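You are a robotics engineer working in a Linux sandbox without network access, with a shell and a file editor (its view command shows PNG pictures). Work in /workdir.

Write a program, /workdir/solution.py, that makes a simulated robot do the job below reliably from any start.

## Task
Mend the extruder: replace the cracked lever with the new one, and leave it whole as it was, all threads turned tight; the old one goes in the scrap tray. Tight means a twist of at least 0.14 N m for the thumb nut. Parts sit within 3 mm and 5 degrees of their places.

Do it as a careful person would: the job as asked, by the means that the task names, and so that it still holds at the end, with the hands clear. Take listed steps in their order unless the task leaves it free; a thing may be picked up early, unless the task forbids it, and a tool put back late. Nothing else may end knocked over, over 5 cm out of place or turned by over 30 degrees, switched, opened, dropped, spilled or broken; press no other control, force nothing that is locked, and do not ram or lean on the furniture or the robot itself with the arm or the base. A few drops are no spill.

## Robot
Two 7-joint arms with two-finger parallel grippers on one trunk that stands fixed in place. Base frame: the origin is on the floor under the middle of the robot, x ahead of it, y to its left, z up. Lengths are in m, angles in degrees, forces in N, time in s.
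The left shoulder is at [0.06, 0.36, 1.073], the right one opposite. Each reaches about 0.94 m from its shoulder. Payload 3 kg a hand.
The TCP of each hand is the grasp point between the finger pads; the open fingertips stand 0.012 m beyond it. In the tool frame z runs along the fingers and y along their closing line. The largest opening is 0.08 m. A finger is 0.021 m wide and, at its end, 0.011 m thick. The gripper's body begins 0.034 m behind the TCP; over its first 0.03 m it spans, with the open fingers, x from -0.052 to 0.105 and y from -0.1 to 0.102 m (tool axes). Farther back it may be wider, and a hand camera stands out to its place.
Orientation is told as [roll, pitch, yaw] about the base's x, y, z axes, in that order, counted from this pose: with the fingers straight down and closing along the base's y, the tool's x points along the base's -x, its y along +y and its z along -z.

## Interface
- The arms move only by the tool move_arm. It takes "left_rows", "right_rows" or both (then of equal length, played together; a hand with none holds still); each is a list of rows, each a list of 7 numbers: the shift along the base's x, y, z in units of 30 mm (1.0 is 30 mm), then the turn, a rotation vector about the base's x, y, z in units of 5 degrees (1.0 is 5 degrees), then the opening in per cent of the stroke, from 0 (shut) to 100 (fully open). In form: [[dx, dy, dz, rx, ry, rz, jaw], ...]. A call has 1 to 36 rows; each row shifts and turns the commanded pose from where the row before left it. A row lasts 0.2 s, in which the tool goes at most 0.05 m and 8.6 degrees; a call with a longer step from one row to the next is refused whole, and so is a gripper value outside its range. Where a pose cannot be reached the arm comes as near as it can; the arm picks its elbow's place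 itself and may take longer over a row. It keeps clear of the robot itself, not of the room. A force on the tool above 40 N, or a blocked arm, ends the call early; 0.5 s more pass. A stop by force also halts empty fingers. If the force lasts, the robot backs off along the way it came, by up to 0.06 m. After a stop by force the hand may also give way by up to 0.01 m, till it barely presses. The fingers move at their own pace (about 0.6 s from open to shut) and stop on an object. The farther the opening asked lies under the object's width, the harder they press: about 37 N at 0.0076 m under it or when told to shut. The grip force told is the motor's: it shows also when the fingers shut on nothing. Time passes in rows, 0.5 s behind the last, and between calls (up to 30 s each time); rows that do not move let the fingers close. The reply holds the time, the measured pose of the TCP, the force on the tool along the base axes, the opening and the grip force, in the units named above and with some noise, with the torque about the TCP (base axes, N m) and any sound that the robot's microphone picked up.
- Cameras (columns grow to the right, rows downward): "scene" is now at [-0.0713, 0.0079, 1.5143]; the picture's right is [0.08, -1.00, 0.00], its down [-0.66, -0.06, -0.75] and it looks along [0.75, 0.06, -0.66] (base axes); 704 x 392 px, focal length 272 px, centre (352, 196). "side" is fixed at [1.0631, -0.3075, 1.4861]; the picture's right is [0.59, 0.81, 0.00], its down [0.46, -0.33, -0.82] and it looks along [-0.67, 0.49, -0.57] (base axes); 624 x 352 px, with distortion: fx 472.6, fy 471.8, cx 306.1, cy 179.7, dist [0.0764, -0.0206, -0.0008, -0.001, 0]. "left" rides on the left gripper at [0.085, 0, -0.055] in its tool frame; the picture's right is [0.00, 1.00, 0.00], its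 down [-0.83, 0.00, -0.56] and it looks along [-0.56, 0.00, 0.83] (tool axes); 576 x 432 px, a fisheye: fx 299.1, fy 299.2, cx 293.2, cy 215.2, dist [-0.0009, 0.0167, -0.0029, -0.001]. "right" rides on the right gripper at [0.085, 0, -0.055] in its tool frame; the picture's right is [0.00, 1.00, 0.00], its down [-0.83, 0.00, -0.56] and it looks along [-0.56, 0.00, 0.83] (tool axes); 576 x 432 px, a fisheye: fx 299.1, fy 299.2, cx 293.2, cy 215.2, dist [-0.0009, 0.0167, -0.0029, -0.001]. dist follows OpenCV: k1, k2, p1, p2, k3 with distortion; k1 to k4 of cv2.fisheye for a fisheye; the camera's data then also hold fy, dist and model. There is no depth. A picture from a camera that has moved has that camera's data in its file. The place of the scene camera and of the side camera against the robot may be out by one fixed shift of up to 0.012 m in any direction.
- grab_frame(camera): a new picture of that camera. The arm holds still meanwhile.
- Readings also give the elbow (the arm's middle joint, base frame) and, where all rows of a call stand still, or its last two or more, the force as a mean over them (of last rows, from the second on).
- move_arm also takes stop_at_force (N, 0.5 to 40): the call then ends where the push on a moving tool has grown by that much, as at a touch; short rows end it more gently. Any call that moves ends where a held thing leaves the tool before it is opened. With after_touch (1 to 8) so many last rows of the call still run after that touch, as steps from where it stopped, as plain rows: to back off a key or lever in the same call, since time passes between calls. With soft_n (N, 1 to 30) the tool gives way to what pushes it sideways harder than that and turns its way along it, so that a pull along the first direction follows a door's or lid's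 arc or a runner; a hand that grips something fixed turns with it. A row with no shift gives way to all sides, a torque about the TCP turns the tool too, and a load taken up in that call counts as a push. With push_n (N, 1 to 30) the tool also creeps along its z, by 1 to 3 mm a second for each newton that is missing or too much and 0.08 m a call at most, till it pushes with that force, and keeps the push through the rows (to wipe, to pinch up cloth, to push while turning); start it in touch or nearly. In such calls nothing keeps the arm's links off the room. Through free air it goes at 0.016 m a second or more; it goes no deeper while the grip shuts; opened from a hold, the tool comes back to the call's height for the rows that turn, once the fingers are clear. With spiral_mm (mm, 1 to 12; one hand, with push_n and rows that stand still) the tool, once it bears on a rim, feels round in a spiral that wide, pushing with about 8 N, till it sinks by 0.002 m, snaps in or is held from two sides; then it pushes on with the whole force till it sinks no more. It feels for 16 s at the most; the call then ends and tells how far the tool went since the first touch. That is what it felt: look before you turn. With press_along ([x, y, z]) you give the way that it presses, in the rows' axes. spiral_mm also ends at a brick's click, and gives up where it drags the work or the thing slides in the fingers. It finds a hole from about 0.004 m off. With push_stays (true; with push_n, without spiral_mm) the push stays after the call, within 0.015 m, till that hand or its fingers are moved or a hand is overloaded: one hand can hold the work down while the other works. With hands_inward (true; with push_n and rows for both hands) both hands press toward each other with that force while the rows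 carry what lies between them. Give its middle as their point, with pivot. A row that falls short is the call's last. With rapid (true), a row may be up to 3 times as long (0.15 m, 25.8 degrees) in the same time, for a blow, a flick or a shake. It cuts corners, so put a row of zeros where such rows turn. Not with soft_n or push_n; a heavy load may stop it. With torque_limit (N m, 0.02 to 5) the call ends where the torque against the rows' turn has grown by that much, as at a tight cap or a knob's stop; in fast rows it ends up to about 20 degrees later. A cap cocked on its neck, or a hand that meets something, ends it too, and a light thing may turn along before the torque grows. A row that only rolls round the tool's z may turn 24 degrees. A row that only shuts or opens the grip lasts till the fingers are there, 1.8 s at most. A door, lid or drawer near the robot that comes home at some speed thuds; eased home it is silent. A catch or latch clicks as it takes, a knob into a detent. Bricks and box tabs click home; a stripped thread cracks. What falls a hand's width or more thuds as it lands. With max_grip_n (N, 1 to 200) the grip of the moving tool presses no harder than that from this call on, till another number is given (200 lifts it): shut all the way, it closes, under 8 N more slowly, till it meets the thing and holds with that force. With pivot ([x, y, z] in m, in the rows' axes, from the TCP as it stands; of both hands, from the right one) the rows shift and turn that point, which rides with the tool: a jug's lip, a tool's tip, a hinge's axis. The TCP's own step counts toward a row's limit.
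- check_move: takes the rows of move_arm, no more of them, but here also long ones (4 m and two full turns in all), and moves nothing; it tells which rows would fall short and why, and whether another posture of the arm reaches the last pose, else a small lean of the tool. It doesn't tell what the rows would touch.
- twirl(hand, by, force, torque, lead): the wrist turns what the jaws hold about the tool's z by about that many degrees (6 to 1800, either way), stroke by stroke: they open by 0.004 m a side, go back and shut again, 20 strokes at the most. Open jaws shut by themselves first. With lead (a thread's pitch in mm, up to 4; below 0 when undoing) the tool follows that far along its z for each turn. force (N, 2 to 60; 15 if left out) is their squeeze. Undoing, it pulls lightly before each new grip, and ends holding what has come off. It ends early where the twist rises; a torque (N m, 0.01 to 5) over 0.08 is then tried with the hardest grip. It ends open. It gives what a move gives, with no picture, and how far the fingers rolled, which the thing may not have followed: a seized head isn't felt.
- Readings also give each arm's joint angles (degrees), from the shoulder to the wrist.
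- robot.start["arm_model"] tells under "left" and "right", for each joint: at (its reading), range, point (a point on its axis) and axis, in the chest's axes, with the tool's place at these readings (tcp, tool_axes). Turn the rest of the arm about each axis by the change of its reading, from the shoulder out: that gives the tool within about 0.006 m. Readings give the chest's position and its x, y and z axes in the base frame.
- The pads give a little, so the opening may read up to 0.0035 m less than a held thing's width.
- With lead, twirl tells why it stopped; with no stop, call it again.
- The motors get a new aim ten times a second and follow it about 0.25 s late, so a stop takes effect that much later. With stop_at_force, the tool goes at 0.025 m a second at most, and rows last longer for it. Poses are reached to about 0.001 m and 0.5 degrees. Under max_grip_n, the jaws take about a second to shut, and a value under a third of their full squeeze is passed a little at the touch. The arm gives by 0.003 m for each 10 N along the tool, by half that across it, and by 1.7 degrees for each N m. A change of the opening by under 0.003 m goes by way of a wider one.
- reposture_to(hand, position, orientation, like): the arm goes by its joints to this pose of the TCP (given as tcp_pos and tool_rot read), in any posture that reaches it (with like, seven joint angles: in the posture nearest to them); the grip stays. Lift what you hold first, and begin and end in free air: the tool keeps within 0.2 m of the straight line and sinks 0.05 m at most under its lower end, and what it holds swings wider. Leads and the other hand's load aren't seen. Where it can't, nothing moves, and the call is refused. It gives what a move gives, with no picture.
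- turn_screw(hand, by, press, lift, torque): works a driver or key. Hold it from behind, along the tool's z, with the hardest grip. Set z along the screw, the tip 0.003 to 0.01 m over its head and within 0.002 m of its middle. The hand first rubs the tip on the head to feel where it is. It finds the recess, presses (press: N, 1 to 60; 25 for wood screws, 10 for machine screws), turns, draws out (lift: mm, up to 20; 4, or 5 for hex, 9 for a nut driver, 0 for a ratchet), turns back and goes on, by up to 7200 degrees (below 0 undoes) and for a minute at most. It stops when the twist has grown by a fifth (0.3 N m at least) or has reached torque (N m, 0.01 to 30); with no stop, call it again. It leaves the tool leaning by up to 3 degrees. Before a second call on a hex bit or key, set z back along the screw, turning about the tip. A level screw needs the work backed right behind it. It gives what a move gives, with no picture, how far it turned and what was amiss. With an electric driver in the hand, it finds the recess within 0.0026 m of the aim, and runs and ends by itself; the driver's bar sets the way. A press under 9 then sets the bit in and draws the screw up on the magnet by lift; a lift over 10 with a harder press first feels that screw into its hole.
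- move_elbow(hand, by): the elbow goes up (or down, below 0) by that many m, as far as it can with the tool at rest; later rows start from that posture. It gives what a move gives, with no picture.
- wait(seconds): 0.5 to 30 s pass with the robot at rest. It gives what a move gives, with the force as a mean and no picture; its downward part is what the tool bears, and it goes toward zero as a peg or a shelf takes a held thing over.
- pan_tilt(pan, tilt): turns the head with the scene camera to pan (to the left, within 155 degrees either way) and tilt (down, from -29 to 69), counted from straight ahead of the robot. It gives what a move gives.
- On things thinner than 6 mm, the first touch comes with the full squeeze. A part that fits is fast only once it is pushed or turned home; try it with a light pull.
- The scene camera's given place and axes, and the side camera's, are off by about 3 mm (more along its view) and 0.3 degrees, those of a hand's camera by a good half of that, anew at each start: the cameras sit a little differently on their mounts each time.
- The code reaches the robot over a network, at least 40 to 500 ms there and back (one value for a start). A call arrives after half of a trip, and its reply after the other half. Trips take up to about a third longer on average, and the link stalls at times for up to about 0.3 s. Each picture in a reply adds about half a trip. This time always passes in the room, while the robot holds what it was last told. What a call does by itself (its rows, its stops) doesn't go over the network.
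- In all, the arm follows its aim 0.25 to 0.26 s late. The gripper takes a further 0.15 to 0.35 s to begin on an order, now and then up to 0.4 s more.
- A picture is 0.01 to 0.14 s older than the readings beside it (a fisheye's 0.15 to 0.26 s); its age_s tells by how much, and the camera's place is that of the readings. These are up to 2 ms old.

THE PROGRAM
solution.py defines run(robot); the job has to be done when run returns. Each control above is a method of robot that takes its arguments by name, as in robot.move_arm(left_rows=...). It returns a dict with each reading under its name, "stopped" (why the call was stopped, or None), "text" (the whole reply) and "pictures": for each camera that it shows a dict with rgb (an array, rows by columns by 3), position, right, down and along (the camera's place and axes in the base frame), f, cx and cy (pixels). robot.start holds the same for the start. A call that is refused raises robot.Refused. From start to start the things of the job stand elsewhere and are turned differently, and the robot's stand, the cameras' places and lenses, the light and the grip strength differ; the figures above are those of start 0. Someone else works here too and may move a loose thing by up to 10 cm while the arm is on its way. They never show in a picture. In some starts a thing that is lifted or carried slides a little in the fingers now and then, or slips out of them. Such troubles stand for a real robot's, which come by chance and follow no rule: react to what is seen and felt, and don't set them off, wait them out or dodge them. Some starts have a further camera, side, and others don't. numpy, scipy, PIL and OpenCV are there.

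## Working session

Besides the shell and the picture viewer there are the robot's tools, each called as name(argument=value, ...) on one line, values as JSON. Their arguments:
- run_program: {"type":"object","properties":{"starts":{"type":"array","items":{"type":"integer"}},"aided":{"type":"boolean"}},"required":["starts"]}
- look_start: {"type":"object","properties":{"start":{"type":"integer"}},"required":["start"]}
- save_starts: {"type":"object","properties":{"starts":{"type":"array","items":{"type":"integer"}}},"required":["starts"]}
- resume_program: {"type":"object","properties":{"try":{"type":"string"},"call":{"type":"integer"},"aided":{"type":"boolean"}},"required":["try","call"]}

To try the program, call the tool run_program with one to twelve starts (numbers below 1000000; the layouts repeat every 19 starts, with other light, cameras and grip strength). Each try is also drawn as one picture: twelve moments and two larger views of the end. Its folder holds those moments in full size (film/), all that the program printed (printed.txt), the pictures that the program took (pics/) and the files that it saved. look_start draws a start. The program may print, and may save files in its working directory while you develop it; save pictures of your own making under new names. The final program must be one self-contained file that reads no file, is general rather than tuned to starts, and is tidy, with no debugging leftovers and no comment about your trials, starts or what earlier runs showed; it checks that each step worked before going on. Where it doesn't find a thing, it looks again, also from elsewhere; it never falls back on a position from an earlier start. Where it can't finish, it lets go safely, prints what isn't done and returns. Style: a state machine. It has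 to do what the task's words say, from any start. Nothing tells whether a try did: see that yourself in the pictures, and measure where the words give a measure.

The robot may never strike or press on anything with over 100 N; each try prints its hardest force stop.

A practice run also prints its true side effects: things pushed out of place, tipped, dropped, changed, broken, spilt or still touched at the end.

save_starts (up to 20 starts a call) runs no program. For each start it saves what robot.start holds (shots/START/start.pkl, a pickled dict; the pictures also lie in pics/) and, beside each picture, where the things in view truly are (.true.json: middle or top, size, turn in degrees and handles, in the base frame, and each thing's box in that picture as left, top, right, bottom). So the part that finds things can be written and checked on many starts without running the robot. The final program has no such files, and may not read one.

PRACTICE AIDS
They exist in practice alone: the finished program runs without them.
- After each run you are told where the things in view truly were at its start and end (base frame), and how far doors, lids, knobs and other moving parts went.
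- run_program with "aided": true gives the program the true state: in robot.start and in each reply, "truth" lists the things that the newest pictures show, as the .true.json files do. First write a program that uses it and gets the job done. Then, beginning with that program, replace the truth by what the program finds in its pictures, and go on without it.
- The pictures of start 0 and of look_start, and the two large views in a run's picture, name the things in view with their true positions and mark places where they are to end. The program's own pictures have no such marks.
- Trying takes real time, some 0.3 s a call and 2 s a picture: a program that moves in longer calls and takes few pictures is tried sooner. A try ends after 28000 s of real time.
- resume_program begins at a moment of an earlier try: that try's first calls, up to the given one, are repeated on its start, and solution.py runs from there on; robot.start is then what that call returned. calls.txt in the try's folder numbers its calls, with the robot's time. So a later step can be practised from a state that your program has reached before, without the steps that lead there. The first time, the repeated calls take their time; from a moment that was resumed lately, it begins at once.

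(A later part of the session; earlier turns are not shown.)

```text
    ~~~~~~~~~~~~~~^^^^^
  File "solution.py", line 1367, in tighten
    nut.tight = arm.twist(2) > WANTED_TWIST - 0.04 and arm.twist(5) > WANTED_TWIST
                ~~~~~~~~~^^^
  File "solution.py", line 726, in twist
    self.reply = self.robot.wait(seconds=0.5)
                 ~~~~~~~~~~~~~~~^^^^^^^^^^^^^
  File "solution.py", line 1650, in call
    if r.get('time_s', 0) > 800: raise RuntimeError('practice time cap')
                                 ^^^^^^^^^^^^^^^^^^^^^^^^^^^^^^^^^^^^^^^
RuntimeError: practice time cap

start 4: the program crashed; ended at 801 s after 567 calls; force stops 0; side effects: sf nut1 is still touched; picture: runs/013_start4/film.png
truly, at the start (base frame, m): new lever middle [0.536, -0.065, 0.906], turned 109.0 degrees; extruder cover middle [0.631, -0.023, 0.975], turned -135.0 degrees; drive gear middle [0.628, -0.02, 0.96], turned -135.0 degrees; thumb nut middle [0.641, 0.01, 0.979], turned -135.0 degrees; thumb nut middle [0.598, -0.033, 0.979], turned -135.0 degrees; cracked lever middle [0.627, -0.045, 0.96], turned -135.0 degrees; scrap tray top [0.66, -0.169, 0.904], turned -136.0 degrees; scrap tray middle [0.66, -0.169, 0.911], turned -136.0 degrees; glass cleaner bottle trigger middle [0.843, -0.487, 1.08], turned to -0.0 degrees (shut 0.0, open 20.0); cleaning cloth middle [0.76, -0.297, 0.901]; printed cube middle [0.795, -0.138, 0.91], turned 13.0 degrees; glass cleaner bottle middle [0.856, -0.46, 1.012], turned 65.0 degrees; printed cube middle [0.838, -0.18, 0.91], turned 50.0 degrees; printed knob middle [0.902, -0.23, 0.913], turned 87.0 degrees; sanding block middle [0.863, -0.113, 0.915], turned -55.0 degrees
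truly, at the end (base frame, m): new lever middle [0.628, -0.045, 0.96], turned -135.0 degrees; extruder cover middle [0.63, -0.023, 0.975], turned -135.0 degrees; drive gear middle [0.628, -0.02, 0.96], turned -135.0 degrees; thumb nut middle [0.641, 0.01, 0.979], turned -79.0 degrees; thumb nut middle [0.598, -0.033, 0.979], turned 177.0 degrees; cracked lever middle [0.66, -0.166, 0.91], turned -136.0 degrees; scrap tray top [0.66, -0.169, 0.904], turned -136.0 degrees; scrap tray middle [0.66, -0.169, 0.911], turned -136.0 degrees; printed cube middle [0.795, -0.138, 0.91], turned 13.0 degrees; sanding block middle [0.863, -0.113, 0.915], turned -55.0 degrees; printed cube middle [0.838, -0.18, 0.91], turned 50.0 degrees; printed bracket middle [0.902, -0.046, 0.92], turned -61.0 degrees; cleaning cloth middle [0.76, -0.297, 0.901]; printed gear middle [0.951, 0.004, 0.904], turned -135.0 degrees; printed knob middle [0.902, -0.23, 0.913], turned 87.0 degrees; printed bracket middle [0.962, -0.134, 0.92], turned -24.0 degrees
truly, parts that move: glass cleaner bottle trigger turns from 0 (shut) to 20 (open) degrees: -0 at the start, -0 to -0 on the way, -0 at the end
9 787.4 R shift<regrip<tighten n1 d[-0.24  0.74 -0.5 ] r0 | [598.9 -32.1 987.3] [0.2, 0.3, -177.8] F[0.4, -0.8, 0.8] T0.04 g25.7/0 j3 8 j7 -148
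#560 789.0 R shift<set_fingers<regrip n1 d[0. 0. 0.] r0 | [598.8 -32.6 987.3] [0.2, 0.3, -177.9] F[-0.27, -0.3, -0.16] T-0.01 g19.6/16 j3 8 j7 -148
#561 791.9 R roll<stroke<tighten n11 d[0. 0. 0.] r-251 | [598.1 -32.1 986.5] [-0.2, 0.2, -69.2] F[-2.7, 0.1, 0.5] T-0.01 g19.6/16 j3 -24 j7 94
#562 793.1 R shift<set_fingers<regrip n1 d[0. 0. 0.] r0 | [598.9 -32.2 986.8] [-0.2, 0.2, -69.3] F[-1.42, -0.21, 0.06] T0.03 g25.3/0 j3 -24 j7 94
#563 796.0 R roll<regrip<tighten n11 d[ 0. -0.  0.] r252 | [598.6 -31.9 987.2] [0.1, 0.2, -177.1] F[0.1, 0.6, -0.1] T-0.03 g25.3/0 j3 8 j7 -150
#564 796.9 R shift<regrip<tighten n1 d[-0.54 -0.06 -0.91] r0 | [598.4 -31.8 986.1] [0.1, 0.1, -177.3] F[0.4, 0.1, 0.7] T0.0 g25.3/0 j3 8 j7 -149
#565 798.3 R shift<set_fingers<regrip n1 d[0. 0. 0.] r0 | [598.5 -32.3 986.1] [0.1, 0.1, -176.8] F[-0.28, -0.45, -0.01] T0.02 g19.1/16 j3 8 j7 -150
#566 799.5 R roll<stroke<tighten n11 d[0. 0. 0.] r-253 | [598.  -32.2 986. ] [0.1, 0.2, 144.2] F[-2.3, 0.3, 0.6] T0.1 g19.4/16 j3 4 j7 -112 STOP stopped in row 4 (right hand): the torque grew by the amount asked; the commanded pose is now the measured one
      TRUE thumb nut ((0.598, -0.033, 0.979), 177.0, 0)
Traceback (most recent call last):
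  File "solution.py", line 1689, in run
    _run(_Proxy(robot))
    ~~~~^^^^^^^^^^^^^^^
  File "solution.py", line 1618, in run
    Job(robot).run()
    ~~~~~~~~~~~~~~^^
  File "solution.py", line 1414, in run
    following = getattr(self, state.name.lower())()
  File "solution.py", line 1491, in fit_nuts
    worker.tighten(nut)
    ~~~~~~~~~~~~~~^^^^^
  File "solution.py", line 1361, in tighten
    if self.stroke(nut, -1, torque_limit=SEATING_TWIST) and arm.twist(2) > SEATING_TWIST / 2:
                                                            ~~~~~~~~~^^^
  File "solution.py", line 726, in twist
    self.reply = self.robot.wait(seconds=0.5)
                 ~~~~~~~~~~~~~~~^^^^^^^^^^^^^
  File "solution.py", line 1650, in call
    if r.get('time_s', 0) > 800: raise RuntimeError('practice time cap')
                                 ^^^^^^^^^^^^^^^^^^^^^^^^^^^^^^^^^^^^^^^
RuntimeError: practice time cap

start 6: the program crashed; ended at 801 s after 570 calls; force stops 0; side effects: sf nut0 is still touched; picture: runs/013_start6/film.png
truly, at the start (base frame, m): new lever middle [0.467, -0.15, 0.906], turned -44.0 degrees; extruder cover middle [0.595, -0.058, 0.975], turned -135.0 degrees; thumb nut middle [0.605, -0.025, 0.979], turned -135.0 degrees; thumb nut middle [0.563, -0.068, 0.979], turned -135.0 degrees; cracked lever middle [0.592, -0.08, 0.96], turned -135.0 degrees; scrap tray top [0.602, -0.165, 0.904], turned -138.0 degrees; scrap tray middle [0.602, -0.165, 0.911], turned -138.0 degrees; cleaning cloth middle [0.725, -0.332, 0.901]; glass cleaner bottle trigger middle [0.807, -0.523, 1.08], turned to -0.0 degrees (shut 0.0, open 20.0); printed cube middle [0.76, -0.173, 0.91], turned 13.0 degrees; printed cube middle [0.803,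 -0.216, 0.91], turned 50.0 degrees; glass cleaner bottle middle [0.82, -0.495, 1.012], turned 65.0 degrees; sanding block middle [0.827, -0.148, 0.915], turned -55.0 degrees; printed knob middle [0.866, -0.265, 0.913], turned 87.0 degrees
truly, at the end (base frame, m): new lever middle [0.592, -0.08, 0.96], turned -134.0 degrees; extruder cover middle [0.596, -0.058, 0.975], turned -135.0 degrees; drive gear middle [0.593, -0.055, 0.96], turned -135.0 degrees; thumb nut middle [0.605, -0.025, 0.979], turned -81.0 degrees; thumb nut middle [0.649, 0.056, 0.906], turned -77.0 degrees; cracked lever middle [0.601, -0.163, 0.91], turned -138.0 degrees; scrap tray top [0.602, -0.165, 0.904], turned -138.0 degrees; scrap tray middle [0.602, -0.165, 0.911], turned -138.0 degrees; printed cube middle [0.76, -0.173, 0.91], turned 13.0 degrees; sanding block middle [0.827, -0.148, 0.915], turned -55.0 degrees; printed bracket middle [0.866, -0.081, 0.92], turned -61.0 degrees; printed cube middle [0.803, -0.216, 0.91], turned 50.0 degrees; printed gear middle [0.916, -0.032, 0.904], turned -135.0 degrees; cleaning cloth middle [0.725, -0.332, 0.901]; printed bracket middle [0.926, -0.17, 0.92], turned -24.0 degrees; printed knob middle [0.866, -0.265, 0.913], turned 87.0 degrees
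truly, parts that move: glass cleaner bottle trigger turns from 0 (shut) to 20 (open) degrees: -0 at the start, -0 to -0 on the way, -0 at the end
it_nuts | [605.9 -25.3 986.3] [-0.1, -0.2, 16.3] F[3.96, -1.39, 0.58] T0.15 g19.4/39 j3 12 j7 55
#560 790.6 L twist<tighten<fit_nuts | [605.9 -25.3 986.3] [-0.1, -0.2, 16.3] F[3.81, -1.67, 0.49] T-0.02 g19.4/40 j3 12 j7 55
#561 791.5 L roll<tighten<fit_nuts n1 d[ 0. -0.  0.] r-7 | [605.  -25.5 986.3] [0.0, 0.3, 9.6] F[0.3, -1.8, -0.2] T0.24 g19.7/39 j3 13 j7 49
#562 792.6 L twist<tighten<fit_nuts | [605.  -25.5 986.3] [0.0, 0.3, 9.3] F[-0.2, -2.88, 0.65] T0.22 g19.7/39 j3 13 j7 48
#563 793.8 L twist<tighten<fit_nuts | [605.  -25.5 986.3] [-0.1, 0.3, 9.2] F[-0.47, -2.82, 0.21] T0.01 g19.7/39 j3 14 j7 48
#564 794.9 L twist<tighten<fit_nuts | [605.  -25.5 986.3] [-0.1, 0.3, 9.2] F[-0.28, -3.26, 0.52] T-0.08 g19.7/39 j3 14 j7 48
#565 796.1 L twist<tighten<fit_nuts | [605.  -25.5 986.3] [0.0, 0.3, 9.2] F[-0.48, -3.28, 0.47] T0.01 g19.7/40 j3 14 j7 48
#566 797.2 L twist<tighten<fit_nuts | [605.  -25.5 986.3] [-0.1, 0.3, 9.2] F[-0.72, -3.06, 0.34] T-0.06 g19.7/39 j3 14 j7 48
#567 798.1 L roll<tighten<fit_nuts n1 d[0. 0. 0.] r-7 | [605.5 -25.4 986.3] [-0.1, 0.3, 2.6] F[-0.5, 0.3, 0.8] T0.15 g19.3/39 j3 14 j7 42
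#568 799.2 L twist<tighten<fit_nuts | [605.5 -25.4 986.3] [-0.1, 0.3, 2.4] F[0.7, -0.67, 0.35] T0.07 g19.3/39 j3 14 j7 42
#569 800.0 L roll<tighten<fit_nuts n1 d[ 0. -0.  0.] r-7 | [605.4 -25.5 986.3] [-0.1, 0.2, -4.6] F[0.4, -0.3, 0.2] T0.08 g19.2/39 j3 15 j7 35
Traceback (most recent call last):
  File "solution.py", line 1689, in run
    _run(_Proxy(robot))
    ~~~~^^^^^^^^^^^^^^^
  File "solution.py", line 1618, in run
    Job(robot).run()
    ~~~~~~~~~~~~~~^^
  File "solution.py", line 1414, in run
    following = getattr(self, state.name.lower())()
  File "solution.py", line 1491, in fit_nuts
    worker.tighten(nut)
    ~~~~~~~~~~~~~~^^^^^
  File "solution.py", line 1367, in tighten
    nut.tight = arm.twist(2) > WANTED_TWIST - 0.04 and arm.twist(5) > WANTED_TWIST
                ~~~~~~~~~^^^
  File "solution.py", line 726, in twist
    self.reply = self.robot.wait(seconds=0.5)
                 ~~~~~~~~~~~~~~~^^^^^^^^^^^^^
  File "solution.py", line 1650, in call
    if r.get('time_s', 0) > 800: raise RuntimeError('practice time cap')
                                 ^^^^^^^^^^^^^^^^^^^^^^^^^^^^^^^^^^^^^^^
RuntimeError: practice time cap

start 8: the program crashed; ended at 801 s after 556 calls; force stops 0; side effects: sf nut1 is still touched; picture: runs/013_start8/film.png
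truly, at the start (base frame, m): new lever middle [0.552, -0.028, 0.906], turned -2.0 degrees; extruder cover middle [0.666, 0.084, 0.975], turned -135.0 degrees; thumb nut middle [0.676, 0.116, 0.979], turned -135.0 degrees; thumb nut middle [0.634, 0.074, 0.979], turned -135.0 degrees; cracked lever middle [0.663, 0.062, 0.96], turned -135.0 degrees; scrap tray top [0.72, -0.03, 0.904], turned -135.0 degrees
truly, at the end (base frame, m): new lever middle [0.663, 0.062, 0.96], turned -135.0 degrees; extruder cover middle [0.667, 0.083, 0.975], turned -135.0 degrees; drive gear middle [0.663, 0.086, 0.96], turned -135.0 degrees; thumb nut middle [0.676, 0.116, 0.979], turned -66.0 degrees; thumb nut middle [0.634, 0.074, 0.979], turned -107.0 degrees; cracked lever middle [0.719, -0.028, 0.91], turned -134.0 degrees; scrap tray top [0.72, -0.03, 0.904], turned -135.0 degrees; scrap tray middle [0.72, -0.03, 0.911], turned -135.0 degrees; printed cube middle [0.831, -0.032, 0.91], turned 13.0 degrees; sanding block middle [0.898, -0.007, 0.915], turned -55.0 degrees; printed cube middle [0.873, -0.074, 0.91], turned 50.0 degrees; printed bracket middle [0.937, 0.06, 0.92], turned -61.0 degrees; cleaning cloth middle [0.796, -0.191, 0.901]; printed gear middle [0.986, 0.11, 0.904], turned -135.0 degrees; printed knob middle [0.937, -0.124, 0.913], turned 87.0 degrees; printed bracket middle [0.997, -0.028, 0.92], turned -24.0 degrees
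15 j3 1 j7 83
#547 791.5 L roll<stroke<tighten n12 d[0. 0. 0.] r-272 | [633.7  73.6 987.5] [0.1, 0.2, 54.1] F[-0.5, -0.4, 0.3] T0.07 g20.5/16 j3 1 j7 81 STOP stopped in row 2 (left hand): the torque grew by the amount asked; the commanded pose is now the measured one
      TRUE thumb nut ((0.634, 0.074, 0.979), -107.0, 0)
#548 792.6 L twist<tighten<fit_nuts | [633.7  73.6 987.5] [0.1, 0.2, 54.0] F[-0.77, 0.07, 0.3] T0.04 g20.2/16 j3 1 j7 81
#549 794.0 L shift<set_fingers<regrip n1 d[0. 0. 0.] r0 | [633.7  73.6 987.5] [0.1, 0.2, 54.0] F[-0.71, 0.54, -0.08] T0.02 g25.1/0 j3 1 j7 81
#550 795.0 L shift<set_fingers<regrip n1 d[0. 0. 0.] r0 | [633.7  73.6 987.5] [0.1, 0.2, 54.0] F[-0.06, -0.02, 0.14] T0.0 g19.8/40 j3 1 j7 81
#551 795.8 L roll<tighten<fit_nuts n1 d[0. 0. 0.] r-7 | [633.9  73.8 987.5] [0.2, 0.2, 47.0] F[-4.0, 0.6, 0.5] T0.12 g19.7/40 j3 2 j7 74
#552 796.9 L twist<tighten<fit_nuts | [633.9  73.8 987.5] [0.2, 0.2, 46.7] F[-3.64, 0.89, 0.49] T0.02 g19.6/40 j3 2 j7 74
#553 797.8 L roll<tighten<fit_nuts n1 d[0. 0. 0.] r-7 | [634.   73.8 987.5] [0.1, 0.2, 40.0] F[-0.2, -0.4, -0.4] T0.07 g19.2/40 j3 3 j7 67
#554 798.9 L twist<tighten<fit_nuts | [634.   73.8 987.5] [0.1, 0.2, 39.8] F[0.04, -0.27, 0.4] T-0.09 g19.2/40 j3 3 j7 67
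#555 799.7 L roll<tighten<fit_nuts n1 d[0. 0. 0.] r-7 | [634.3  74.3 987.5] [0.1, 0.1, 33.4] F[0.2, 0.5, -0.3] T0.4 g19.2/40 j3 4 j7 61
Traceback (most recent call last):
  File "solution.py", line 1689, in run
    _run(_Proxy(robot))
    ~~~~^^^^^^^^^^^^^^^
  File "solution.py", line 1618, in run
    Job(robot).run()
    ~~~~~~~~~~~~~~^^
  File "solution.py", line 1414, in run
    following = getattr(self, state.name.lower())()
  File "solution.py", line 1491, in fit_nuts
    worker.tighten(nut)
    ~~~~~~~~~~~~~~^^^^^
  File "solution.py", line 1367, in tighten
    nut.tight = arm.twist(2) > WANTED_TWIST - 0.04 and arm.twist(5) > WANTED_TWIST
                ~~~~~~~~~^^^
  File "solution.py", line 726, in twist
    self.reply = self.robot.wait(seconds=0.5)
                 ~~~~~~~~~~~~~~~^^^^^^^^^^^^^
  File "solution.py", line 1650, in call
    if r.get('time_s', 0) > 800: raise RuntimeError('practice time cap')
                                 ^^^^^^^^^^^^^^^^^^^^^^^^^^^^^^^^^^^^^^^
RuntimeError: practice time cap

start 9: the program ran to its end; ended at 779 s after 566 calls; force stops 0; side effects: none; picture: runs/013_start9/film.png
truly, at the start (base frame, m): new lever middle [0.58, 0.118, 0.906], turned -108.0 degrees; extruder cover middle [0.631, 0.048, 0.975], turned -135.0 degrees; drive gear middle [0.628, 0.051, 0.96], turned -135.0 degrees; thumb nut middle [0.641, 0.081, 0.979], turned -135.0 degrees; thumb nut middle [0.598, 0.038, 0.979], turned -135.0 degrees; cracked lever middle [0.627, 0.026, 0.96], turned -135.0 degrees; scrap tray top [0.639, -0.074, 0.904], turned -143.0 degrees; glass cleaner bottle trigger middle [0.843, -0.417, 1.08], turned to -0.0 degrees (shut 0.0, open 20.0); cleaning cloth middle [0.76, -0.226, 0.901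]; glass cleaner bottle middle [0.856, -0.389, 1.012], turned 65.0 degrees; scrap tray middle [0.639, -0.074, 0.911], turned -143.0 degrees; printed cube middle [0.796, -0.067, 0.91], turned 13.0 degrees; printed cube middle [0.838, -0.109, 0.91], turned 50.0 degrees; wing nut middle [0.979, -0.471, 1.117], turned -128.0 degrees; printed block middle [0.919, -0.283, 0.917], turned -135.0 degrees; printed knob middle [0.902, -0.159, 0.913], turned 87.0 degrees
truly, at the end (base frame, m): new lever middle [0.627, 0.026, 0.96], turned -135.0 degrees; extruder cover middle [0.631, 0.048, 0.975], turned -135.0 degrees; drive gear middle [0.628, 0.051, 0.96], turned -135.0 degrees; thumb nut middle [0.641, 0.081, 0.979], turned -77.0 degrees; thumb nut middle [0.598, 0.038, 0.979], turned -74.0 degrees; cracked lever middle [0.639, -0.072, 0.91], turned -144.0 degrees; scrap tray top [0.639, -0.074, 0.904], turned -143.0 degrees
truly, parts that move: glass cleaner bottle trigger turns from 0 (shut) to 20 (open) degrees: -0 at the start, -0 to -0 on the way, -0 at the end
 twist<tighten<fit_nuts | [597.5  37.7 988. ] [-0.3, -0.1, -150.0] F[-4.22, 4.74, 0.26] T0.15 g19.3/43 j3 30 j7 -111
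#549 757.0 L twist<tighten<fit_nuts | [597.5  37.7 988. ] [-0.2, -0.1, -150.0] F[-4.26, 4.5, 0.23] T0.16 g19.3/43 j3 30 j7 -111
#550 759.0 L shift<set_fingers<tighten n1 d[0. 0. 0.] r0 | [597.5  37.7 988.1] [-0.2, -0.1, -149.9] F[-0.08, 0.5, -0.18] T0.0 g25.2/0 j3 30 j7 -111
#551 760.4 L shift<tighten<fit_nuts n4 d[ 0.  0. 28.] r0 | [ 597.4   37.9 1016.2] [-0.2, -0.1, -150.4] F[0.8, 0.0, 0.8] T-0.02 g25.2/0 j3 31 j7 -112
Inspect the work
#552 761.7 L go<rise<travel n1 d[0.   0.   9.52] r0 | [ 597.2   37.6 1026.1] [-0.2, 0.0, -150.4] F[-0.4, 0.8, -0.1] T-0.05 g79.4/0 j3 31 j7 -112
#553 763.3 L go<travel<view n4 d[  16.57 -126.77   15.18] r0 | [ 615.7  -89.8 1039.4] [-0.2, -0.1, -149.9] F[-0.3, -0.4, 0.1] T-0.04 g79.4/0 j3 30 j7 -102
#555  L look<view<view_by_any_arm
      TRUE thumb nut ((0.598, 0.038, 0.979), -74.0, 0)
   fit recognise<sight<inspect red q 0.94 at [639.36 -73.95 911.34] yaw 36.6 lean 0.1 moved [-0.39  0.21  0.06 -0.19  0.18  0.05]
#556 765.6 L go<travel<view n2 d[ 0.68 -3.53  0.64] r10 | [ 616.4  -92.5 1041.6] [0.1, 0.1, -139.7] F[0.6, 0.5, -0.2] T-0.02 g79.4/0 j3 29 j7 -92
#558  L look<view<view_by_any_arm
   fit recognise<sight<inspect yellow q 0.83 at [638.84 -71.7  910.97] yaw -143.8 lean 0.3 moved [ 0.05  0.59 -0.02  0.03  0.01 -0.03]
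#559 768.5 L go<travel<view n4 d[ -3.03 130.59 -10.68] r-10 | [ 608.4   37.4 1028.7] [0.4, 0.1, -150.1] F[0.6, 0.6, -0.1] T0.0 g79.4/0 j3 31 j7 -112
#560 769.2 L go<travel<view n1 d[4.87 0.59 2.02] r0 | [ 614.2   37.9 1031.7] [-0.4, -0.1, -150.1] F[-0.8, -0.5, 0.3] T0.02 g79.4/0 j3 31 j7 -112
#562  L look<view<view_by_any_arm
#563 774.3 L go<travel<view n16 d[34.79  2.95 -0.98] r130 | [ 652.5   41.6 1032. ] [0.1, 0.0, -19.7] F[0.0, -0.3, 0.0] T0.02 g79.4/0 j3 12 j7 12
#565  L look<view<view_by_any_arm
   fit confirm_seated<inspect<run green q 0.95 at [630.73  47.42 975.93] yaw -135.2 lean 0.2 moved [ 0.14 -0.57 -0.2   0.04  0.23 -0.15]
   fit confirm_seated<inspect<run grey q 0.84 at [640.52  80.85 979.56] yaw -10.9 lean 0.6 moved [-0.02  0.35 -0.16 -0.17  0.54  1.34]
   fit confirm_seated<inspect<run grey q 0.77 at [598.16  38.24 979.48] yaw -149.5 lean 0.4 moved [ 0.1   0.11 -0.25 -0.02 -0.38  0.47]
Withdraw
#566 779.2 L go<park<withdraw n13 d[-262.57  358.51  221.  ] r20 | [ 387.3  399.9 1249.3] [-0.2, 0.0, -0.4] F[-0.9, 0.9, -1.1] T-0.01 g79.4/0 j3 -6 j7 -3
Done
The extruder is mended.

start 10: the program crashed; ended at 801 s after 446 calls; force stops 0; side effects: none; picture: runs/013_start10/film.png
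truly, at the start (base frame, m): new lever middle [0.79, 0.159, 0.906], turned 0.0 degrees; extruder cover middle [0.701, 0.048, 0.975], turned -135.0 degrees; thumb nut middle [0.711, 0.081, 0.979], turned -135.0 degrees; thumb nut middle [0.669, 0.038, 0.979], turned -135.0 degrees; cracked lever middle [0.698, 0.026, 0.96], turned -135.0 degrees; scrap tray top [0.739, -0.062, 0.904], turned 52.0 degrees; scrap tray middle [0.739, -0.062, 0.911], turned 52.0 degrees
truly, at the end (base frame, m): new lever middle [0.698, 0.026, 0.96], turned -135.0 degrees; extruder cover middle [0.702, 0.048, 0.975], turned -135.0 degrees; drive gear middle [0.699, 0.051, 0.96], turned -135.0 degrees; thumb nut middle [0.711, 0.081, 0.979], turned -105.0 degrees; thumb nut middle [0.607, -0.06, 0.906], turned 162.0 degrees; cracked lever middle [0.739, -0.059, 0.91], turned -129.0 degrees; scrap tray top [0.739, -0.062, 0.904], turned 52.0 degrees; scrap tray middle [0.739, -0.062, 0.911], turned 52.0 degrees; printed cube middle [0.866, -0.067, 0.91], turned 13.0 degrees; cleaning cloth middle [0.831, -0.226, 0.901]; printed cube middle [0.909, -0.109, 0.91], turned 50.0 degrees; sanding block middle [0.933, -0.042, 0.915], turned -55.0 degrees; printed bracket middle [0.972, 0.025, 0.92], turned -61.0 degrees; printed knob middle [0.972, -0.159, 0.913], turned 87.0 degrees; printed bracket middle [1.032, -0.063, 0.92], turned -24.0 degrees; printed gear middle [1.022, 0.074, 0.904], turned -135.0 degrees
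.3 987. ] [0.0, -0.1, 35.9] F[0.96, 0.0, 0.17] T0.23 g19.1/39 j3 -1 j7 59
#442 791.1 L shift<set_fingers<tighten n1 d[0. 0. 0.] r0 | [711.2  81.1 986.8] [-0.1, -0.1, 35.4] F[0.6, -0.1, -0.15] T-0.01 g25.2/0 j3 -0 j7 58
#443 792.9 L shift<tighten<fit_nuts n4 d[ 0.  0. 28.] r0 | [ 710.8   79.9 1014.9] [-0.1, -0.1, 35.4] F[-0.2, 0.7, -0.3] T-0.02 g25.2/0 j3 -0 j7 58
   plan direct thumb nut 0.0s cost 0.5 left grip [ 0.  0. 14.] lean [ 0. -0.  0.] yaw 0 -> uv [ 30. -16.  99.] 36
#444 794.5 L go<rise<travel n1 d[ 0.    0.   10.22] r0 | [ 710.9   79.9 1025.3] [-0.1, -0.1, 35.4] F[-0.2, 0.2, -0.3] T0.03 g30.4/0 j3 -0 j7 58
#445 798.6 L go<travel<take n16 d[-103.61 -140.53   -0.18] r-125 | [ 607.2  -58.9 1024.8] [0.3, 0.3, -89.7] F[0.2, -1.2, -0.5] T0.01 g30.4/0 j3 22 j7 -46
Traceback (most recent call last):
  File "solution.py", line 1689, in run
    _run(_Proxy(robot))
    ~~~~^^^^^^^^^^^^^^^
  File "solution.py", line 1618, in run
    Job(robot).run()
    ~~~~~~~~~~~~~~^^
  File "solution.py", line 1414, in run
    following = getattr(self, state.name.lower())()
  File "solution.py", line 1494, in fit_nuts
    place = self.bring_towards(nut, self.over_studs([seat]), NUT_LEAN)
  File "solution.py", line 1592, in bring_towards
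    self.carry_out(part, move)
    ~~~~~~~~~~~~~~^^^^^^^^^^^^
  File "solution.py", line 1571, in carry_out
    self.worker.take(part, move)
    ~~~~~~~~~~~~~~~~^^^^^^^^^^^^
  File "solution.py", line 1188, in take
    self.travel(raised(planned @ grip.tool, HOVER))
    ~~~~~~~~~~~^^^^^^^^^^^^^^^^^^^^^^^^^^^^^^^^^^^^
  File "solution.py", line 1067, in travel
    arm.go(target, step=0.015)
    ~~~~~~^^^^^^^^^^^^^^^^^^^^
  File "solution.py", line 686, in go
    if self.play(self.path_to(target, step), **options):
       ~~~~~~~~~^^^^^^^^^^^^^^^^^^^^^^^^^^^^^^^^^^^^^^^
  File "solution.py", line 663, in play
    self.reply = self.robot.move_arm(**{f"{self.side}_rows": rows[first:first + MOST_ROWS]}, **options)
                 ~~~~~~~~~~~~~~~~~~~^^^^^^^^^^^^^^^^^^^^^^^^^^^^^^^^^^^^^^^^^^^^^^^^^^^^^^^^^^^^^^^^^^^
  File "solution.py", line 1650, in call
    if r.get('time_s', 0) > 800: raise RuntimeError('practice time cap')
                                 ^^^^^^^^^^^^^^^^^^^^^^^^^^^^^^^^^^^^^^^
RuntimeError: practice time cap

start 11: the program crashed; ended at 801 s after 584 calls; force stops 0; side effects: sf nut0 is still touched; picture: runs/013_start11/film.png
truly, at the start (base frame, m): new lever middle [0.651, 0.08, 0.906], turned -44.0 degrees; extruder cover middle [0.595, 0.013, 0.975], turned -135.0 degrees; thumb nut middle [0.605, 0.045, 0.979], turned -135.0 degrees; thumb nut middle [0.563, 0.003, 0.979], turned -135.0 degrees; cracked lever middle [0.592, -0.009, 0.96], turned -135.0 degrees; scrap tray top [0.518, -0.084, 0.904], turned 83.0 degrees; glass cleaner bottle trigger middle [0.807, -0.452, 1.08], turned to -0.0 degrees (shut 0.0, open 20.0); cleaning cloth middle [0.725, -0.261, 0.901]; glass cleaner bottle middle [0.82,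 -0.424, 1.012], turned 65.0 degrees; scrap tray middle [0.518, -0.084, 0.911], turned 83.0 degrees; printed cube middle [0.76, -0.103, 0.91], turned 13.0 degrees; printed cube middle [0.803, -0.145, 0.91], turned 50.0 degrees; printed block middle [0.884, -0.318, 0.917], turned -135.0 degrees; printed knob middle [0.866, -0.194, 0.913], turned 87.0 degrees; wing nut middle [0.943, -0.507, 1.117], turned -128.0 degrees
truly, at the end (base frame, m): new lever middle [0.592, -0.009, 0.96], turned -135.0 degrees; extruder cover middle [0.596, 0.013, 0.975], turned -135.0 degrees; thumb nut middle [0.605, 0.045, 0.979], turned -86.0 degrees; thumb nut middle [0.727, 0.111, 0.906], turned 162.0 degrees; cracked lever middle [0.516, -0.081, 0.91], turned -97.0 degrees; scrap tray top [0.518, -0.084, 0.904], turned 83.0 degrees; scrap tray middle [0.518, -0.084, 0.911], turned 83.0 degrees; printed cube middle [0.76, -0.103, 0.91], turned 13.0 degrees; sanding block middle [0.827, -0.078, 0.915], turned -55.0 degrees; printed bracket middle [0.866, -0.011, 0.92], turned -61.0 degrees; printed cube middle [0.803, -0.145, 0.91], turned 50.0 degrees; printed gear middle [0.916, 0.039, 0.904], turned -135.0 degrees; cleaning cloth middle [0.725, -0.261, 0.901]; printed bracket middle [0.926, -0.099, 0.92], turned -24.0 degrees; printed knob middle [0.866, -0.194, 0.913], turned 87.0 degrees; printed gear middle [0.958, -0.025, 0.904], turned -98.0 degrees
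truly, parts that move: glass cleaner bottle trigger turns from 0 (shut) to 20 (open) degrees: -0 at the start, -0 to -0 on the way, -0 at the end; clip lever turns from 0 (shut) to 35 (open) degrees: -0 at the start, -0 to -0 on the way, -0 at the end
1.1, 0.5, -1.0] T0.45 g19.4/42 j3 45 j7 -140
#574 790.1 R twist<tighten<fit_nuts | [606.2  45.4 987.7] [-0.1, 0.0, -168.0] F[0.32, -0.43, 0.72] T0.1 g19.4/42 j3 45 j7 -140
#575 791.2 R twist<tighten<fit_nuts | [606.2  45.4 987.7] [-0.1, -0.1, -168.1] F[0.05, -0.54, 0.6] T0.13 g19.4/42 j3 45 j7 -140
#576 792.4 R twist<tighten<fit_nuts | [606.2  45.4 987.7] [-0.1, 0.0, -168.1] F[0.1, -0.43, 0.32] T0.19 g19.4/42 j3 45 j7 -140
#577 793.5 R twist<tighten<fit_nuts | [606.2  45.4 987.7] [-0.1, -0.1, -168.1] F[0.15, -0.6, 0.39] T0.1 g19.4/42 j3 45 j7 -140
#578 794.6 R twist<tighten<fit_nuts | [606.2  45.4 987.7] [-0.1, 0.0, -168.1] F[0.25, -0.7, 0.68] T0.07 g19.4/42 j3 45 j7 -140
#579 795.4 R roll<tighten<fit_nuts n1 d[ 0. -0.  0.] r-7 | [605.7  45.2 987.6] [-0.1, -0.1, -174.9] F[-2.9, 0.8, -0.4] T0.3 g19.7/42 j3 44 j7 -133
#580 796.6 R twist<tighten<fit_nuts | [605.7  45.2 987.6] [-0.1, -0.1, -175.3] F[-3.11, -0.08, 0.03] T0.23 g19.7/42 j3 44 j7 -133
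#581 797.7 R twist<tighten<fit_nuts | [605.7  45.2 987.7] [-0.2, -0.1, -175.4] F[-3.26, -0.02, 0.47] T0.05 g19.7/42 j3 44 j7 -133
#582 798.8 R twist<tighten<fit_nuts | [605.8  45.2 987.6] [-0.1, -0.2, -175.5] F[-3.42, 0.35, 0.76] T-0.06 g19.7/42 j3 44 j7 -133
#583 800.0 R twist<tighten<fit_nuts | [605.8  45.2 987.6] [-0.1, -0.2, -175.5] F[-3.5, 0.47, 0.69] T0.02 g19.7/42 j3 44 j7 -133
Traceback (most recent call last):
  File "solution.py", line 1689, in run
    _run(_Proxy(robot))
    ~~~~^^^^^^^^^^^^^^^
  File "solution.py", line 1618, in run
    Job(robot).run()
    ~~~~~~~~~~~~~~^^
  File "solution.py", line 1414, in run
    following = getattr(self, state.name.lower())()
  File "solution.py", line 1491, in fit_nuts
    worker.tighten(nut)
    ~~~~~~~~~~~~~~^^^^^
  File "solution.py", line 1367, in tighten
    nut.tight = arm.twist(2) > WANTED_TWIST - 0.04 and arm.twist(5) > WANTED_TWIST
                                                       ~~~~~~~~~^^^
  File "solution.py", line 726, in twist
    self.reply = self.robot.wait(seconds=0.5)
                 ~~~~~~~~~~~~~~~^^^^^^^^^^^^^
  File "solution.py", line 1650, in call
    if r.get('time_s', 0) > 800: raise RuntimeError('practice time cap')
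                                 ^^^^^^^^^^^^^^^^^^^^^^^^^^^^^^^^^^^^^^^
RuntimeError: practice time cap

start 12: the program crashed; ended at 801 s after 535 calls; force stops 0; side effects: sf nut0 is still touched; picture: runs/013_start12/film.png
truly, at the start (base frame, m): new lever middle [0.648, 0.071, 0.906], turned 55.0 degrees; extruder cover middle [0.56, -0.023, 0.975], turned -135.0 degrees; drive gear middle [0.557, -0.02, 0.96], turned -135.0 degrees; thumb nut middle [0.57, 0.01, 0.979], turned -135.0 degrees; thumb nut middle [0.528, -0.033, 0.979], turned -135.0 degrees; cracked lever middle [0.557, -0.045, 0.96], turned -135.0 degrees; scrap tray top [0.551, -0.198, 0.904], turned -139.0 degrees; glass cleaner bottle trigger middle [0.772, -0.487, 1.08], turned to -0.0 degrees (shut 0.0, open 20.0); cleaning cloth middle [0.69, -0.297, 0.901]; glass cleaner bottle middle [0.785, -0.46, 1.012], turned 65.0 degrees; scrap tray middle [0.551, -0.198, 0.911], turned -139.0 degrees; printed cube middle [0.767, -0.18, 0.91], turned 50.0 degrees; printed cube middle [0.725, -0.138, 0.91], turned 13.0 degrees; printed knob middle [0.831, -0.23, 0.913], turned 87.0 degrees; printed block middle [0.849, -0.354, 0.917], turned -135.0 degrees; wing nut middle [0.908, -0.542, 1.117], turned -128.0 degrees
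truly, at the end (base frame, m): new lever middle [0.557, -0.045, 0.96], turned -135.0 degrees; extruder cover middle [0.561, -0.023, 0.975], turned -135.0 degrees; drive gear middle [0.557, -0.02, 0.96], turned -135.0 degrees; thumb nut middle [0.57, 0.01, 0.979], turned -92.0 degrees; thumb nut middle [0.643, -0.113, 0.906], turned 162.0 degrees; cracked lever middle [0.551, -0.194, 0.91], turned -139.0 degrees; scrap tray top [0.55, -0.198, 0.904], turned -139.0 degrees; scrap tray middle [0.55, -0.198, 0.911], turned -139.0 degrees; printed cube middle [0.725, -0.138, 0.91], turned 13.0 degrees; sanding block middle [0.792, -0.113, 0.915], turned -55.0 degrees; printed bracket middle [0.831, -0.046, 0.92], turned -61.0 degrees; printed cube middle [0.767, -0.18, 0.91], turned 50.0 degrees; printed gear middle [0.88, 0.004, 0.904], turned -135.0 degrees; cleaning cloth middle [0.69, -0.297, 0.901]; printed bracket middle [0.891, -0.134, 0.92], turned -24.0 degrees; printed knob middle [0.831, -0.23, 0.913], turned 87.0 degrees
truly, parts that move: glass cleaner bottle trigger turns from 0 (shut) to 20 (open) degrees: -0 at the start, -0 to -0 on the way, -0 at the end
 -0.2] T0.02 g26.9/0 j3 13 j7 101
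#526 789.6 L shift<set_fingers<regrip n1 d[0. 0. 0.] r0 | [570.2  10.5 987.5] [0.0, 0.0, 63.6] F[0.44, -0.27, 0.1] T0.01 g20.0/16 j3 13 j7 101
#527 790.7 L roll<stroke<tighten n13 d[ 0. -0.  0.] r-290 | [570.4  10.4 987.3] [0.0, 0.0, 49.1] F[0.1, -1.5, 0.3] T0.15 g19.5/15 j3 14 j7 87 STOP stopped in row 2 (left hand): the torque grew by the amount asked; the commanded pose is now the measured one
#528 791.9 L twist<tighten<fit_nuts | [570.4  10.4 987.3] [0.0, 0.0, 48.9] F[-0.31, -0.44, 0.57] T0.07 g19.5/17 j3 14 j7 87
#529 793.3 L shift<set_fingers<regrip n1 d[0. 0. 0.] r0 | [570.4  10.4 987.3] [0.0, 0.0, 48.9] F[0.02, 0.1, -0.16] T0.0 g25.4/0 j3 14 j7 87
#530 794.6 L shift<set_fingers<regrip n1 d[0. 0. 0.] r0 | [570.4  10.4 987.4] [0.0, 0.0, 49.0] F[0.1, 0.07, 0.34] T0.11 g19.1/35 j3 14 j7 87
#531 795.5 L roll<tighten<fit_nuts n1 d[0. 0. 0.] r-7 | [570.6  10.5 987.4] [0.0, 0.0, 42.3] F[0.9, -0.2, 1.6] T0.21 g19.5/34 j3 15 j7 80
#532 796.7 L twist<tighten<fit_nuts | [570.6  10.5 987.4] [0.0, 0.0, 42.1] F[0.78, -0.28, 0.74] T0.15 g19.5/35 j3 15 j7 80
#533 798.0 L twist<tighten<fit_nuts | [570.6  10.5 987.3] [-0.1, 0.0, 42.0] F[0.73, -0.17, 0.53] T0.12 g19.5/35 j3 15 j7 80
#534 799.2 L twist<tighten<fit_nuts | [570.6  10.5 987.3] [0.0, 0.0, 42.0] F[0.56, -0.05, 0.18] T0.1 g19.5/35 j3 15 j7 80
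Traceback (most recent call last):
  File "solution.py", line 1689, in run
    _run(_Proxy(robot))
    ~~~~^^^^^^^^^^^^^^^
  File "solution.py", line 1618, in run
    Job(robot).run()
    ~~~~~~~~~~~~~~^^
  File "solution.py", line 1414, in run
    following = getattr(self, state.name.lower())()
  File "solution.py", line 1491, in fit_nuts
    worker.tighten(nut)
    ~~~~~~~~~~~~~~^^^^^
  File "solution.py", line 1367, in tighten
    nut.tight = arm.twist(2) > WANTED_TWIST - 0.04 and arm.twist(5) > WANTED_TWIST
                                                       ~~~~~~~~~^^^
  File "solution.py", line 726, in twist
    self.reply = self.robot.wait(seconds=0.5)
                 ~~~~~~~~~~~~~~~^^^^^^^^^^^^^
  File "solution.py", line 1650, in call
    if r.get('time_s', 0) > 800: raise RuntimeError('practice time cap')
                                 ^^^^^^^^^^^^^^^^^^^^^^^^^^^^^^^^^^^^^^^
RuntimeError: practice time cap

start 13: the program crashed; ended at 801 s after 467 calls; force stops 0; side effects: sf arm on the floor; picture: runs/013_start13/film.png
truly, at the start (base frame, m): new lever middle [0.686, 0.146, 0.906], turned 34.0 degrees; extruder cover middle [0.701, 0.048, 0.975], turned -135.0 degrees; thumb nut middle [0.711, 0.081, 0.979], turned -135.0 degrees; thumb nut middle [0.669, 0.038, 0.979], turned -135.0 degrees; cracked lever middle [0.698, 0.026, 0.96], turned -135.0 degrees; scrap tray top [0.698, -0.108, 0.904], turned 107.0 degrees; scrap tray middle [0.698, -0.108, 0.911], turned 107.0 degrees; cleaning cloth middle [0.831, -0.226, 0.901]
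truly, at the end (base frame, m): new lever middle [0.326, 0.107, 0.006], turned 71.0 degrees; extruder cover middle [0.799, 0.196, 0.908], turned 30.0 degrees; drive gear middle [0.699, 0.051, 0.96], turned -135.0 degrees; thumb nut middle [0.577, 0.007, 0.906], turned -138.0 degrees; thumb nut middle [0.576, -0.06, 0.906], turned 162.0 degrees; cracked lever middle [0.694, -0.108, 0.91], turned -73.0 degrees; scrap tray top [0.697, -0.108, 0.904], turned 107.0 degrees; scrap tray middle [0.697, -0.108, 0.911], turned 107.0 degrees; printed cube middle [0.866, -0.067, 0.91], turned 13.0 degrees
truly, parts that move: glass cleaner bottle trigger turns from 0 (shut) to 20 (open) degrees: -0 at the start, -0 to -0 on the way, -0 at the end
 the new lever
#461 791.1 L go<travel<view n4 d[ -73.6  -140.78    0.12] r-10 | [ 691.6   50.  1099.7] [0.5, 0.2, -30.2] F[-0.4, 0.7, 0.9] T0.0 g79.8/0 j3 31 j7 4
#463  L look<view<view_by_any_arm
#464 797.3 L go<travel<view n19 d[-1.1  -2.08  1.02] r-150 | [ 689.3   48.1 1102.6] [-0.1, -0.1, 179.9] F[-0.3, -0.1, -0.3] T-0.01 g79.8/0 j3 53 j7 -139
#466  L look<view<view_by_any_arm
Traceback (most recent call last):
  File "solution.py", line 1689, in run
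    _run(_Proxy(robot))
    ~~~~^^^^^^^^^^^^^^^
  File "solution.py", line 1618, in run
    Job(robot).run()
    ~~~~~~~~~~~~~~^^
  File "solution.py", line 1414, in run
    following = getattr(self, state.name.lower())()
  File "solution.py", line 1479, in fit_new_lever
    return State.FIT_COVER if self.fit(self.bench.new_lever, LEVER_SEAT) else State.FIT_NEW_LEVER
                              ~~~~~~~~^^^^^^^^^^^^^^^^^^^^^^^^^^^^^^^^^^
  File "solution.py", line 1600, in fit
    if not part.seat and self.is_known(part):
                         ~~~~~~~~~~~~~^^^^^^
  File "solution.py", line 1556, in is_known
    self.worker.hunt(part)
    ~~~~~~~~~~~~~~~~^^^^^^
  File "solution.py", line 1146, in hunt
    picture = self.view_by_any_arm(point, (0, 0, 0.2), wrist)
  File "solution.py", line 1093, in view_by_any_arm
    return self.view(point, offset, wrist=wrist)
           ~~~~~~~~~^^^^^^^^^^^^^^^^^^^^^^^^^^^^
  File "solution.py", line 1087, in view
    self.travel(tool)
    ~~~~~~~~~~~^^^^^^
  File "solution.py", line 1064, in travel
    arm.go(arm.within_reach(raised(target, max(0, height - target[2, 3]))))
    ~~~~~~^^^^^^^^^^^^^^^^^^^^^^^^^^^^^^^^^^^^^^^^^^^^^^^^^^^^^^^^^^^^^^^^^
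  File "solution.py", line 686, in go
    if self.play(self.path_to(target, step), **options):
       ~~~~~~~~~^^^^^^^^^^^^^^^^^^^^^^^^^^^^^^^^^^^^^^^
  File "solution.py", line 663, in play
    self.reply = self.robot.move_arm(**{f"{self.side}_rows": rows[first:first + MOST_ROWS]}, **options)
                 ~~~~~~~~~~~~~~~~~~~^^^^^^^^^^^^^^^^^^^^^^^^^^^^^^^^^^^^^^^^^^^^^^^^^^^^^^^^^^^^^^^^^^^
  File "solution.py", line 1650, in call
    if r.get('time_s', 0) > 800: raise RuntimeError('practice time cap')
                                 ^^^^^^^^^^^^^^^^^^^^^^^^^^^^^^^^^^^^^^^
RuntimeError: practice time cap

start 17: the program crashed; ended at 801 s after 500 calls; force stops 0; side effects: sf nut0 is still touched; picture: runs/013_start17/film.png
truly, at the start (base frame, m): new lever middle [0.529, -0.021, 0.906], turned 89.0 degrees; extruder cover middle [0.631, -0.023, 0.975], turned -135.0 degrees; thumb nut middle [0.641, 0.01, 0.979], turned -135.0 degrees; thumb nut middle [0.598, -0.033, 0.979], turned -135.0 degrees; cracked lever middle [0.627, -0.045, 0.96], turned -135.0 degrees; scrap tray top [0.599, -0.166, 0.904], turned -124.0 degrees; scrap tray middle [0.599, -0.166, 0.911], turned -124.0 degrees
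truly, at the end (base frame, m): new lever middle [0.628, -0.045, 0.96], turned -135.0 degrees; extruder cover middle [0.63, -0.023, 0.975], turned -135.0 degrees; drive gear middle [0.628, -0.02, 0.96], turned -135.0 degrees; thumb nut middle [0.641, 0.01, 0.979], turned -67.0 degrees; thumb nut middle [0.716, -0.101, 0.906], turned -132.0 degrees; cracked lever middle [0.597, -0.164, 0.91], turned -124.0 degrees; scrap tray top [0.599, -0.166, 0.904], turned -124.0 degrees; scrap tray middle [0.599, -0.166, 0.911], turned -124.0 degrees; printed cube middle [0.795, -0.138, 0.91], turned 13.0 degrees; sanding block middle [0.863, -0.113, 0.915], turned -55.0 degrees; printed bracket middle [0.902, -0.046, 0.92], turned -61.0 degrees; printed cube middle [0.838, -0.18, 0.91], turned 50.0 degrees; printed gear middle [0.951, 0.004, 0.904], turned -135.0 degrees; cleaning cloth middle [0.76, -0.297, 0.901]; printed bracket middle [0.962, -0.134, 0.92], turned -24.0 degrees; printed knob middle [0.902, -0.23, 0.913], turned 87.0 degrees
] F[-0.35, 1.75, 0.19] T-0.07 g19.1/43 j3 19 j7 -81
#490 787.5 R roll<tighten<fit_nuts n1 d[ 0. -0.  0.] r-7 | [640.7   9.7 986. ] [0.0, -0.5, 113.0] F[-0.6, -0.3, -0.7] T0.24 g18.9/44 j3 18 j7 -75
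#491 788.8 R twist<tighten<fit_nuts | [640.7   9.7 986. ] [0.0, -0.5, 112.8] F[-0.18, -1.49, 0.74] T0.09 g18.9/44 j3 18 j7 -75
#492 790.2 R twist<tighten<fit_nuts | [640.7   9.7 986. ] [0.0, -0.4, 112.7] F[0.5, -2.19, 0.42] T0.12 g18.9/44 j3 18 j7 -75
#493 791.5 R twist<tighten<fit_nuts | [640.7   9.7 986. ] [0.0, -0.4, 112.7] F[0.56, -2.47, 0.46] T0.0 g18.9/44 j3 18 j7 -75
#494 792.9 R twist<tighten<fit_nuts | [640.7   9.7 986. ] [-0.1, -0.4, 112.7] F[0.65, -2.4, 0.45] T-0.02 g18.9/44 j3 18 j7 -75
#495 794.2 R twist<tighten<fit_nuts | [640.6   9.7 986. ] [-0.1, -0.4, 112.7] F[0.63, -2.91, 0.45] T-0.04 g18.9/44 j3 18 j7 -75
#496 795.2 R roll<tighten<fit_nuts n1 d[0. 0. 0.] r-7 | [640.3  10.7 986. ] [-0.1, -0.4, 106.2] F[0.6, -0.6, 0.0] T0.42 g19.5/44 j3 17 j7 -68
#497 796.5 R twist<tighten<fit_nuts | [640.3  10.7 986. ] [-0.1, -0.4, 105.9] F[0.61, 1.09, 0.51] T0.19 g19.5/44 j3 17 j7 -68
#498 797.8 R twist<tighten<fit_nuts | [640.3  10.7 985.9] [0.0, -0.4, 105.8] F[0.19, 1.74, 0.23] T0.2 g19.5/44 j3 17 j7 -68
#499 799.1 R twist<tighten<fit_nuts | [640.3  10.7 985.9] [0.0, -0.4, 105.7] F[0.21, 1.7, 0.46] T0.05 g19.5/44 j3 17 j7 -68
Traceback (most recent call last):
  File "solution.py", line 1689, in run
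    _run(_Proxy(robot))
    ~~~~^^^^^^^^^^^^^^^
  File "solution.py", line 1618, in run
    Job(robot).run()
    ~~~~~~~~~~~~~~^^
  File "solution.py", line 1414, in run
    following = getattr(self, state.name.lower())()
  File "solution.py", line 1491, in fit_nuts
    worker.tighten(nut)
    ~~~~~~~~~~~~~~^^^^^
  File "solution.py", line 1367, in tighten
    nut.tight = arm.twist(2) > WANTED_TWIST - 0.04 and arm.twist(5) > WANTED_TWIST
                                                       ~~~~~~~~~^^^
  File "solution.py", line 726, in twist
    self.reply = self.robot.wait(seconds=0.5)
                 ~~~~~~~~~~~~~~~^^^^^^^^^^^^^
  File "solution.py", line 1650, in call
    if r.get('time_s', 0) > 800: raise RuntimeError('practice time cap')
                                 ^^^^^^^^^^^^^^^^^^^^^^^^^^^^^^^^^^^^^^^
RuntimeError: practice time cap
```

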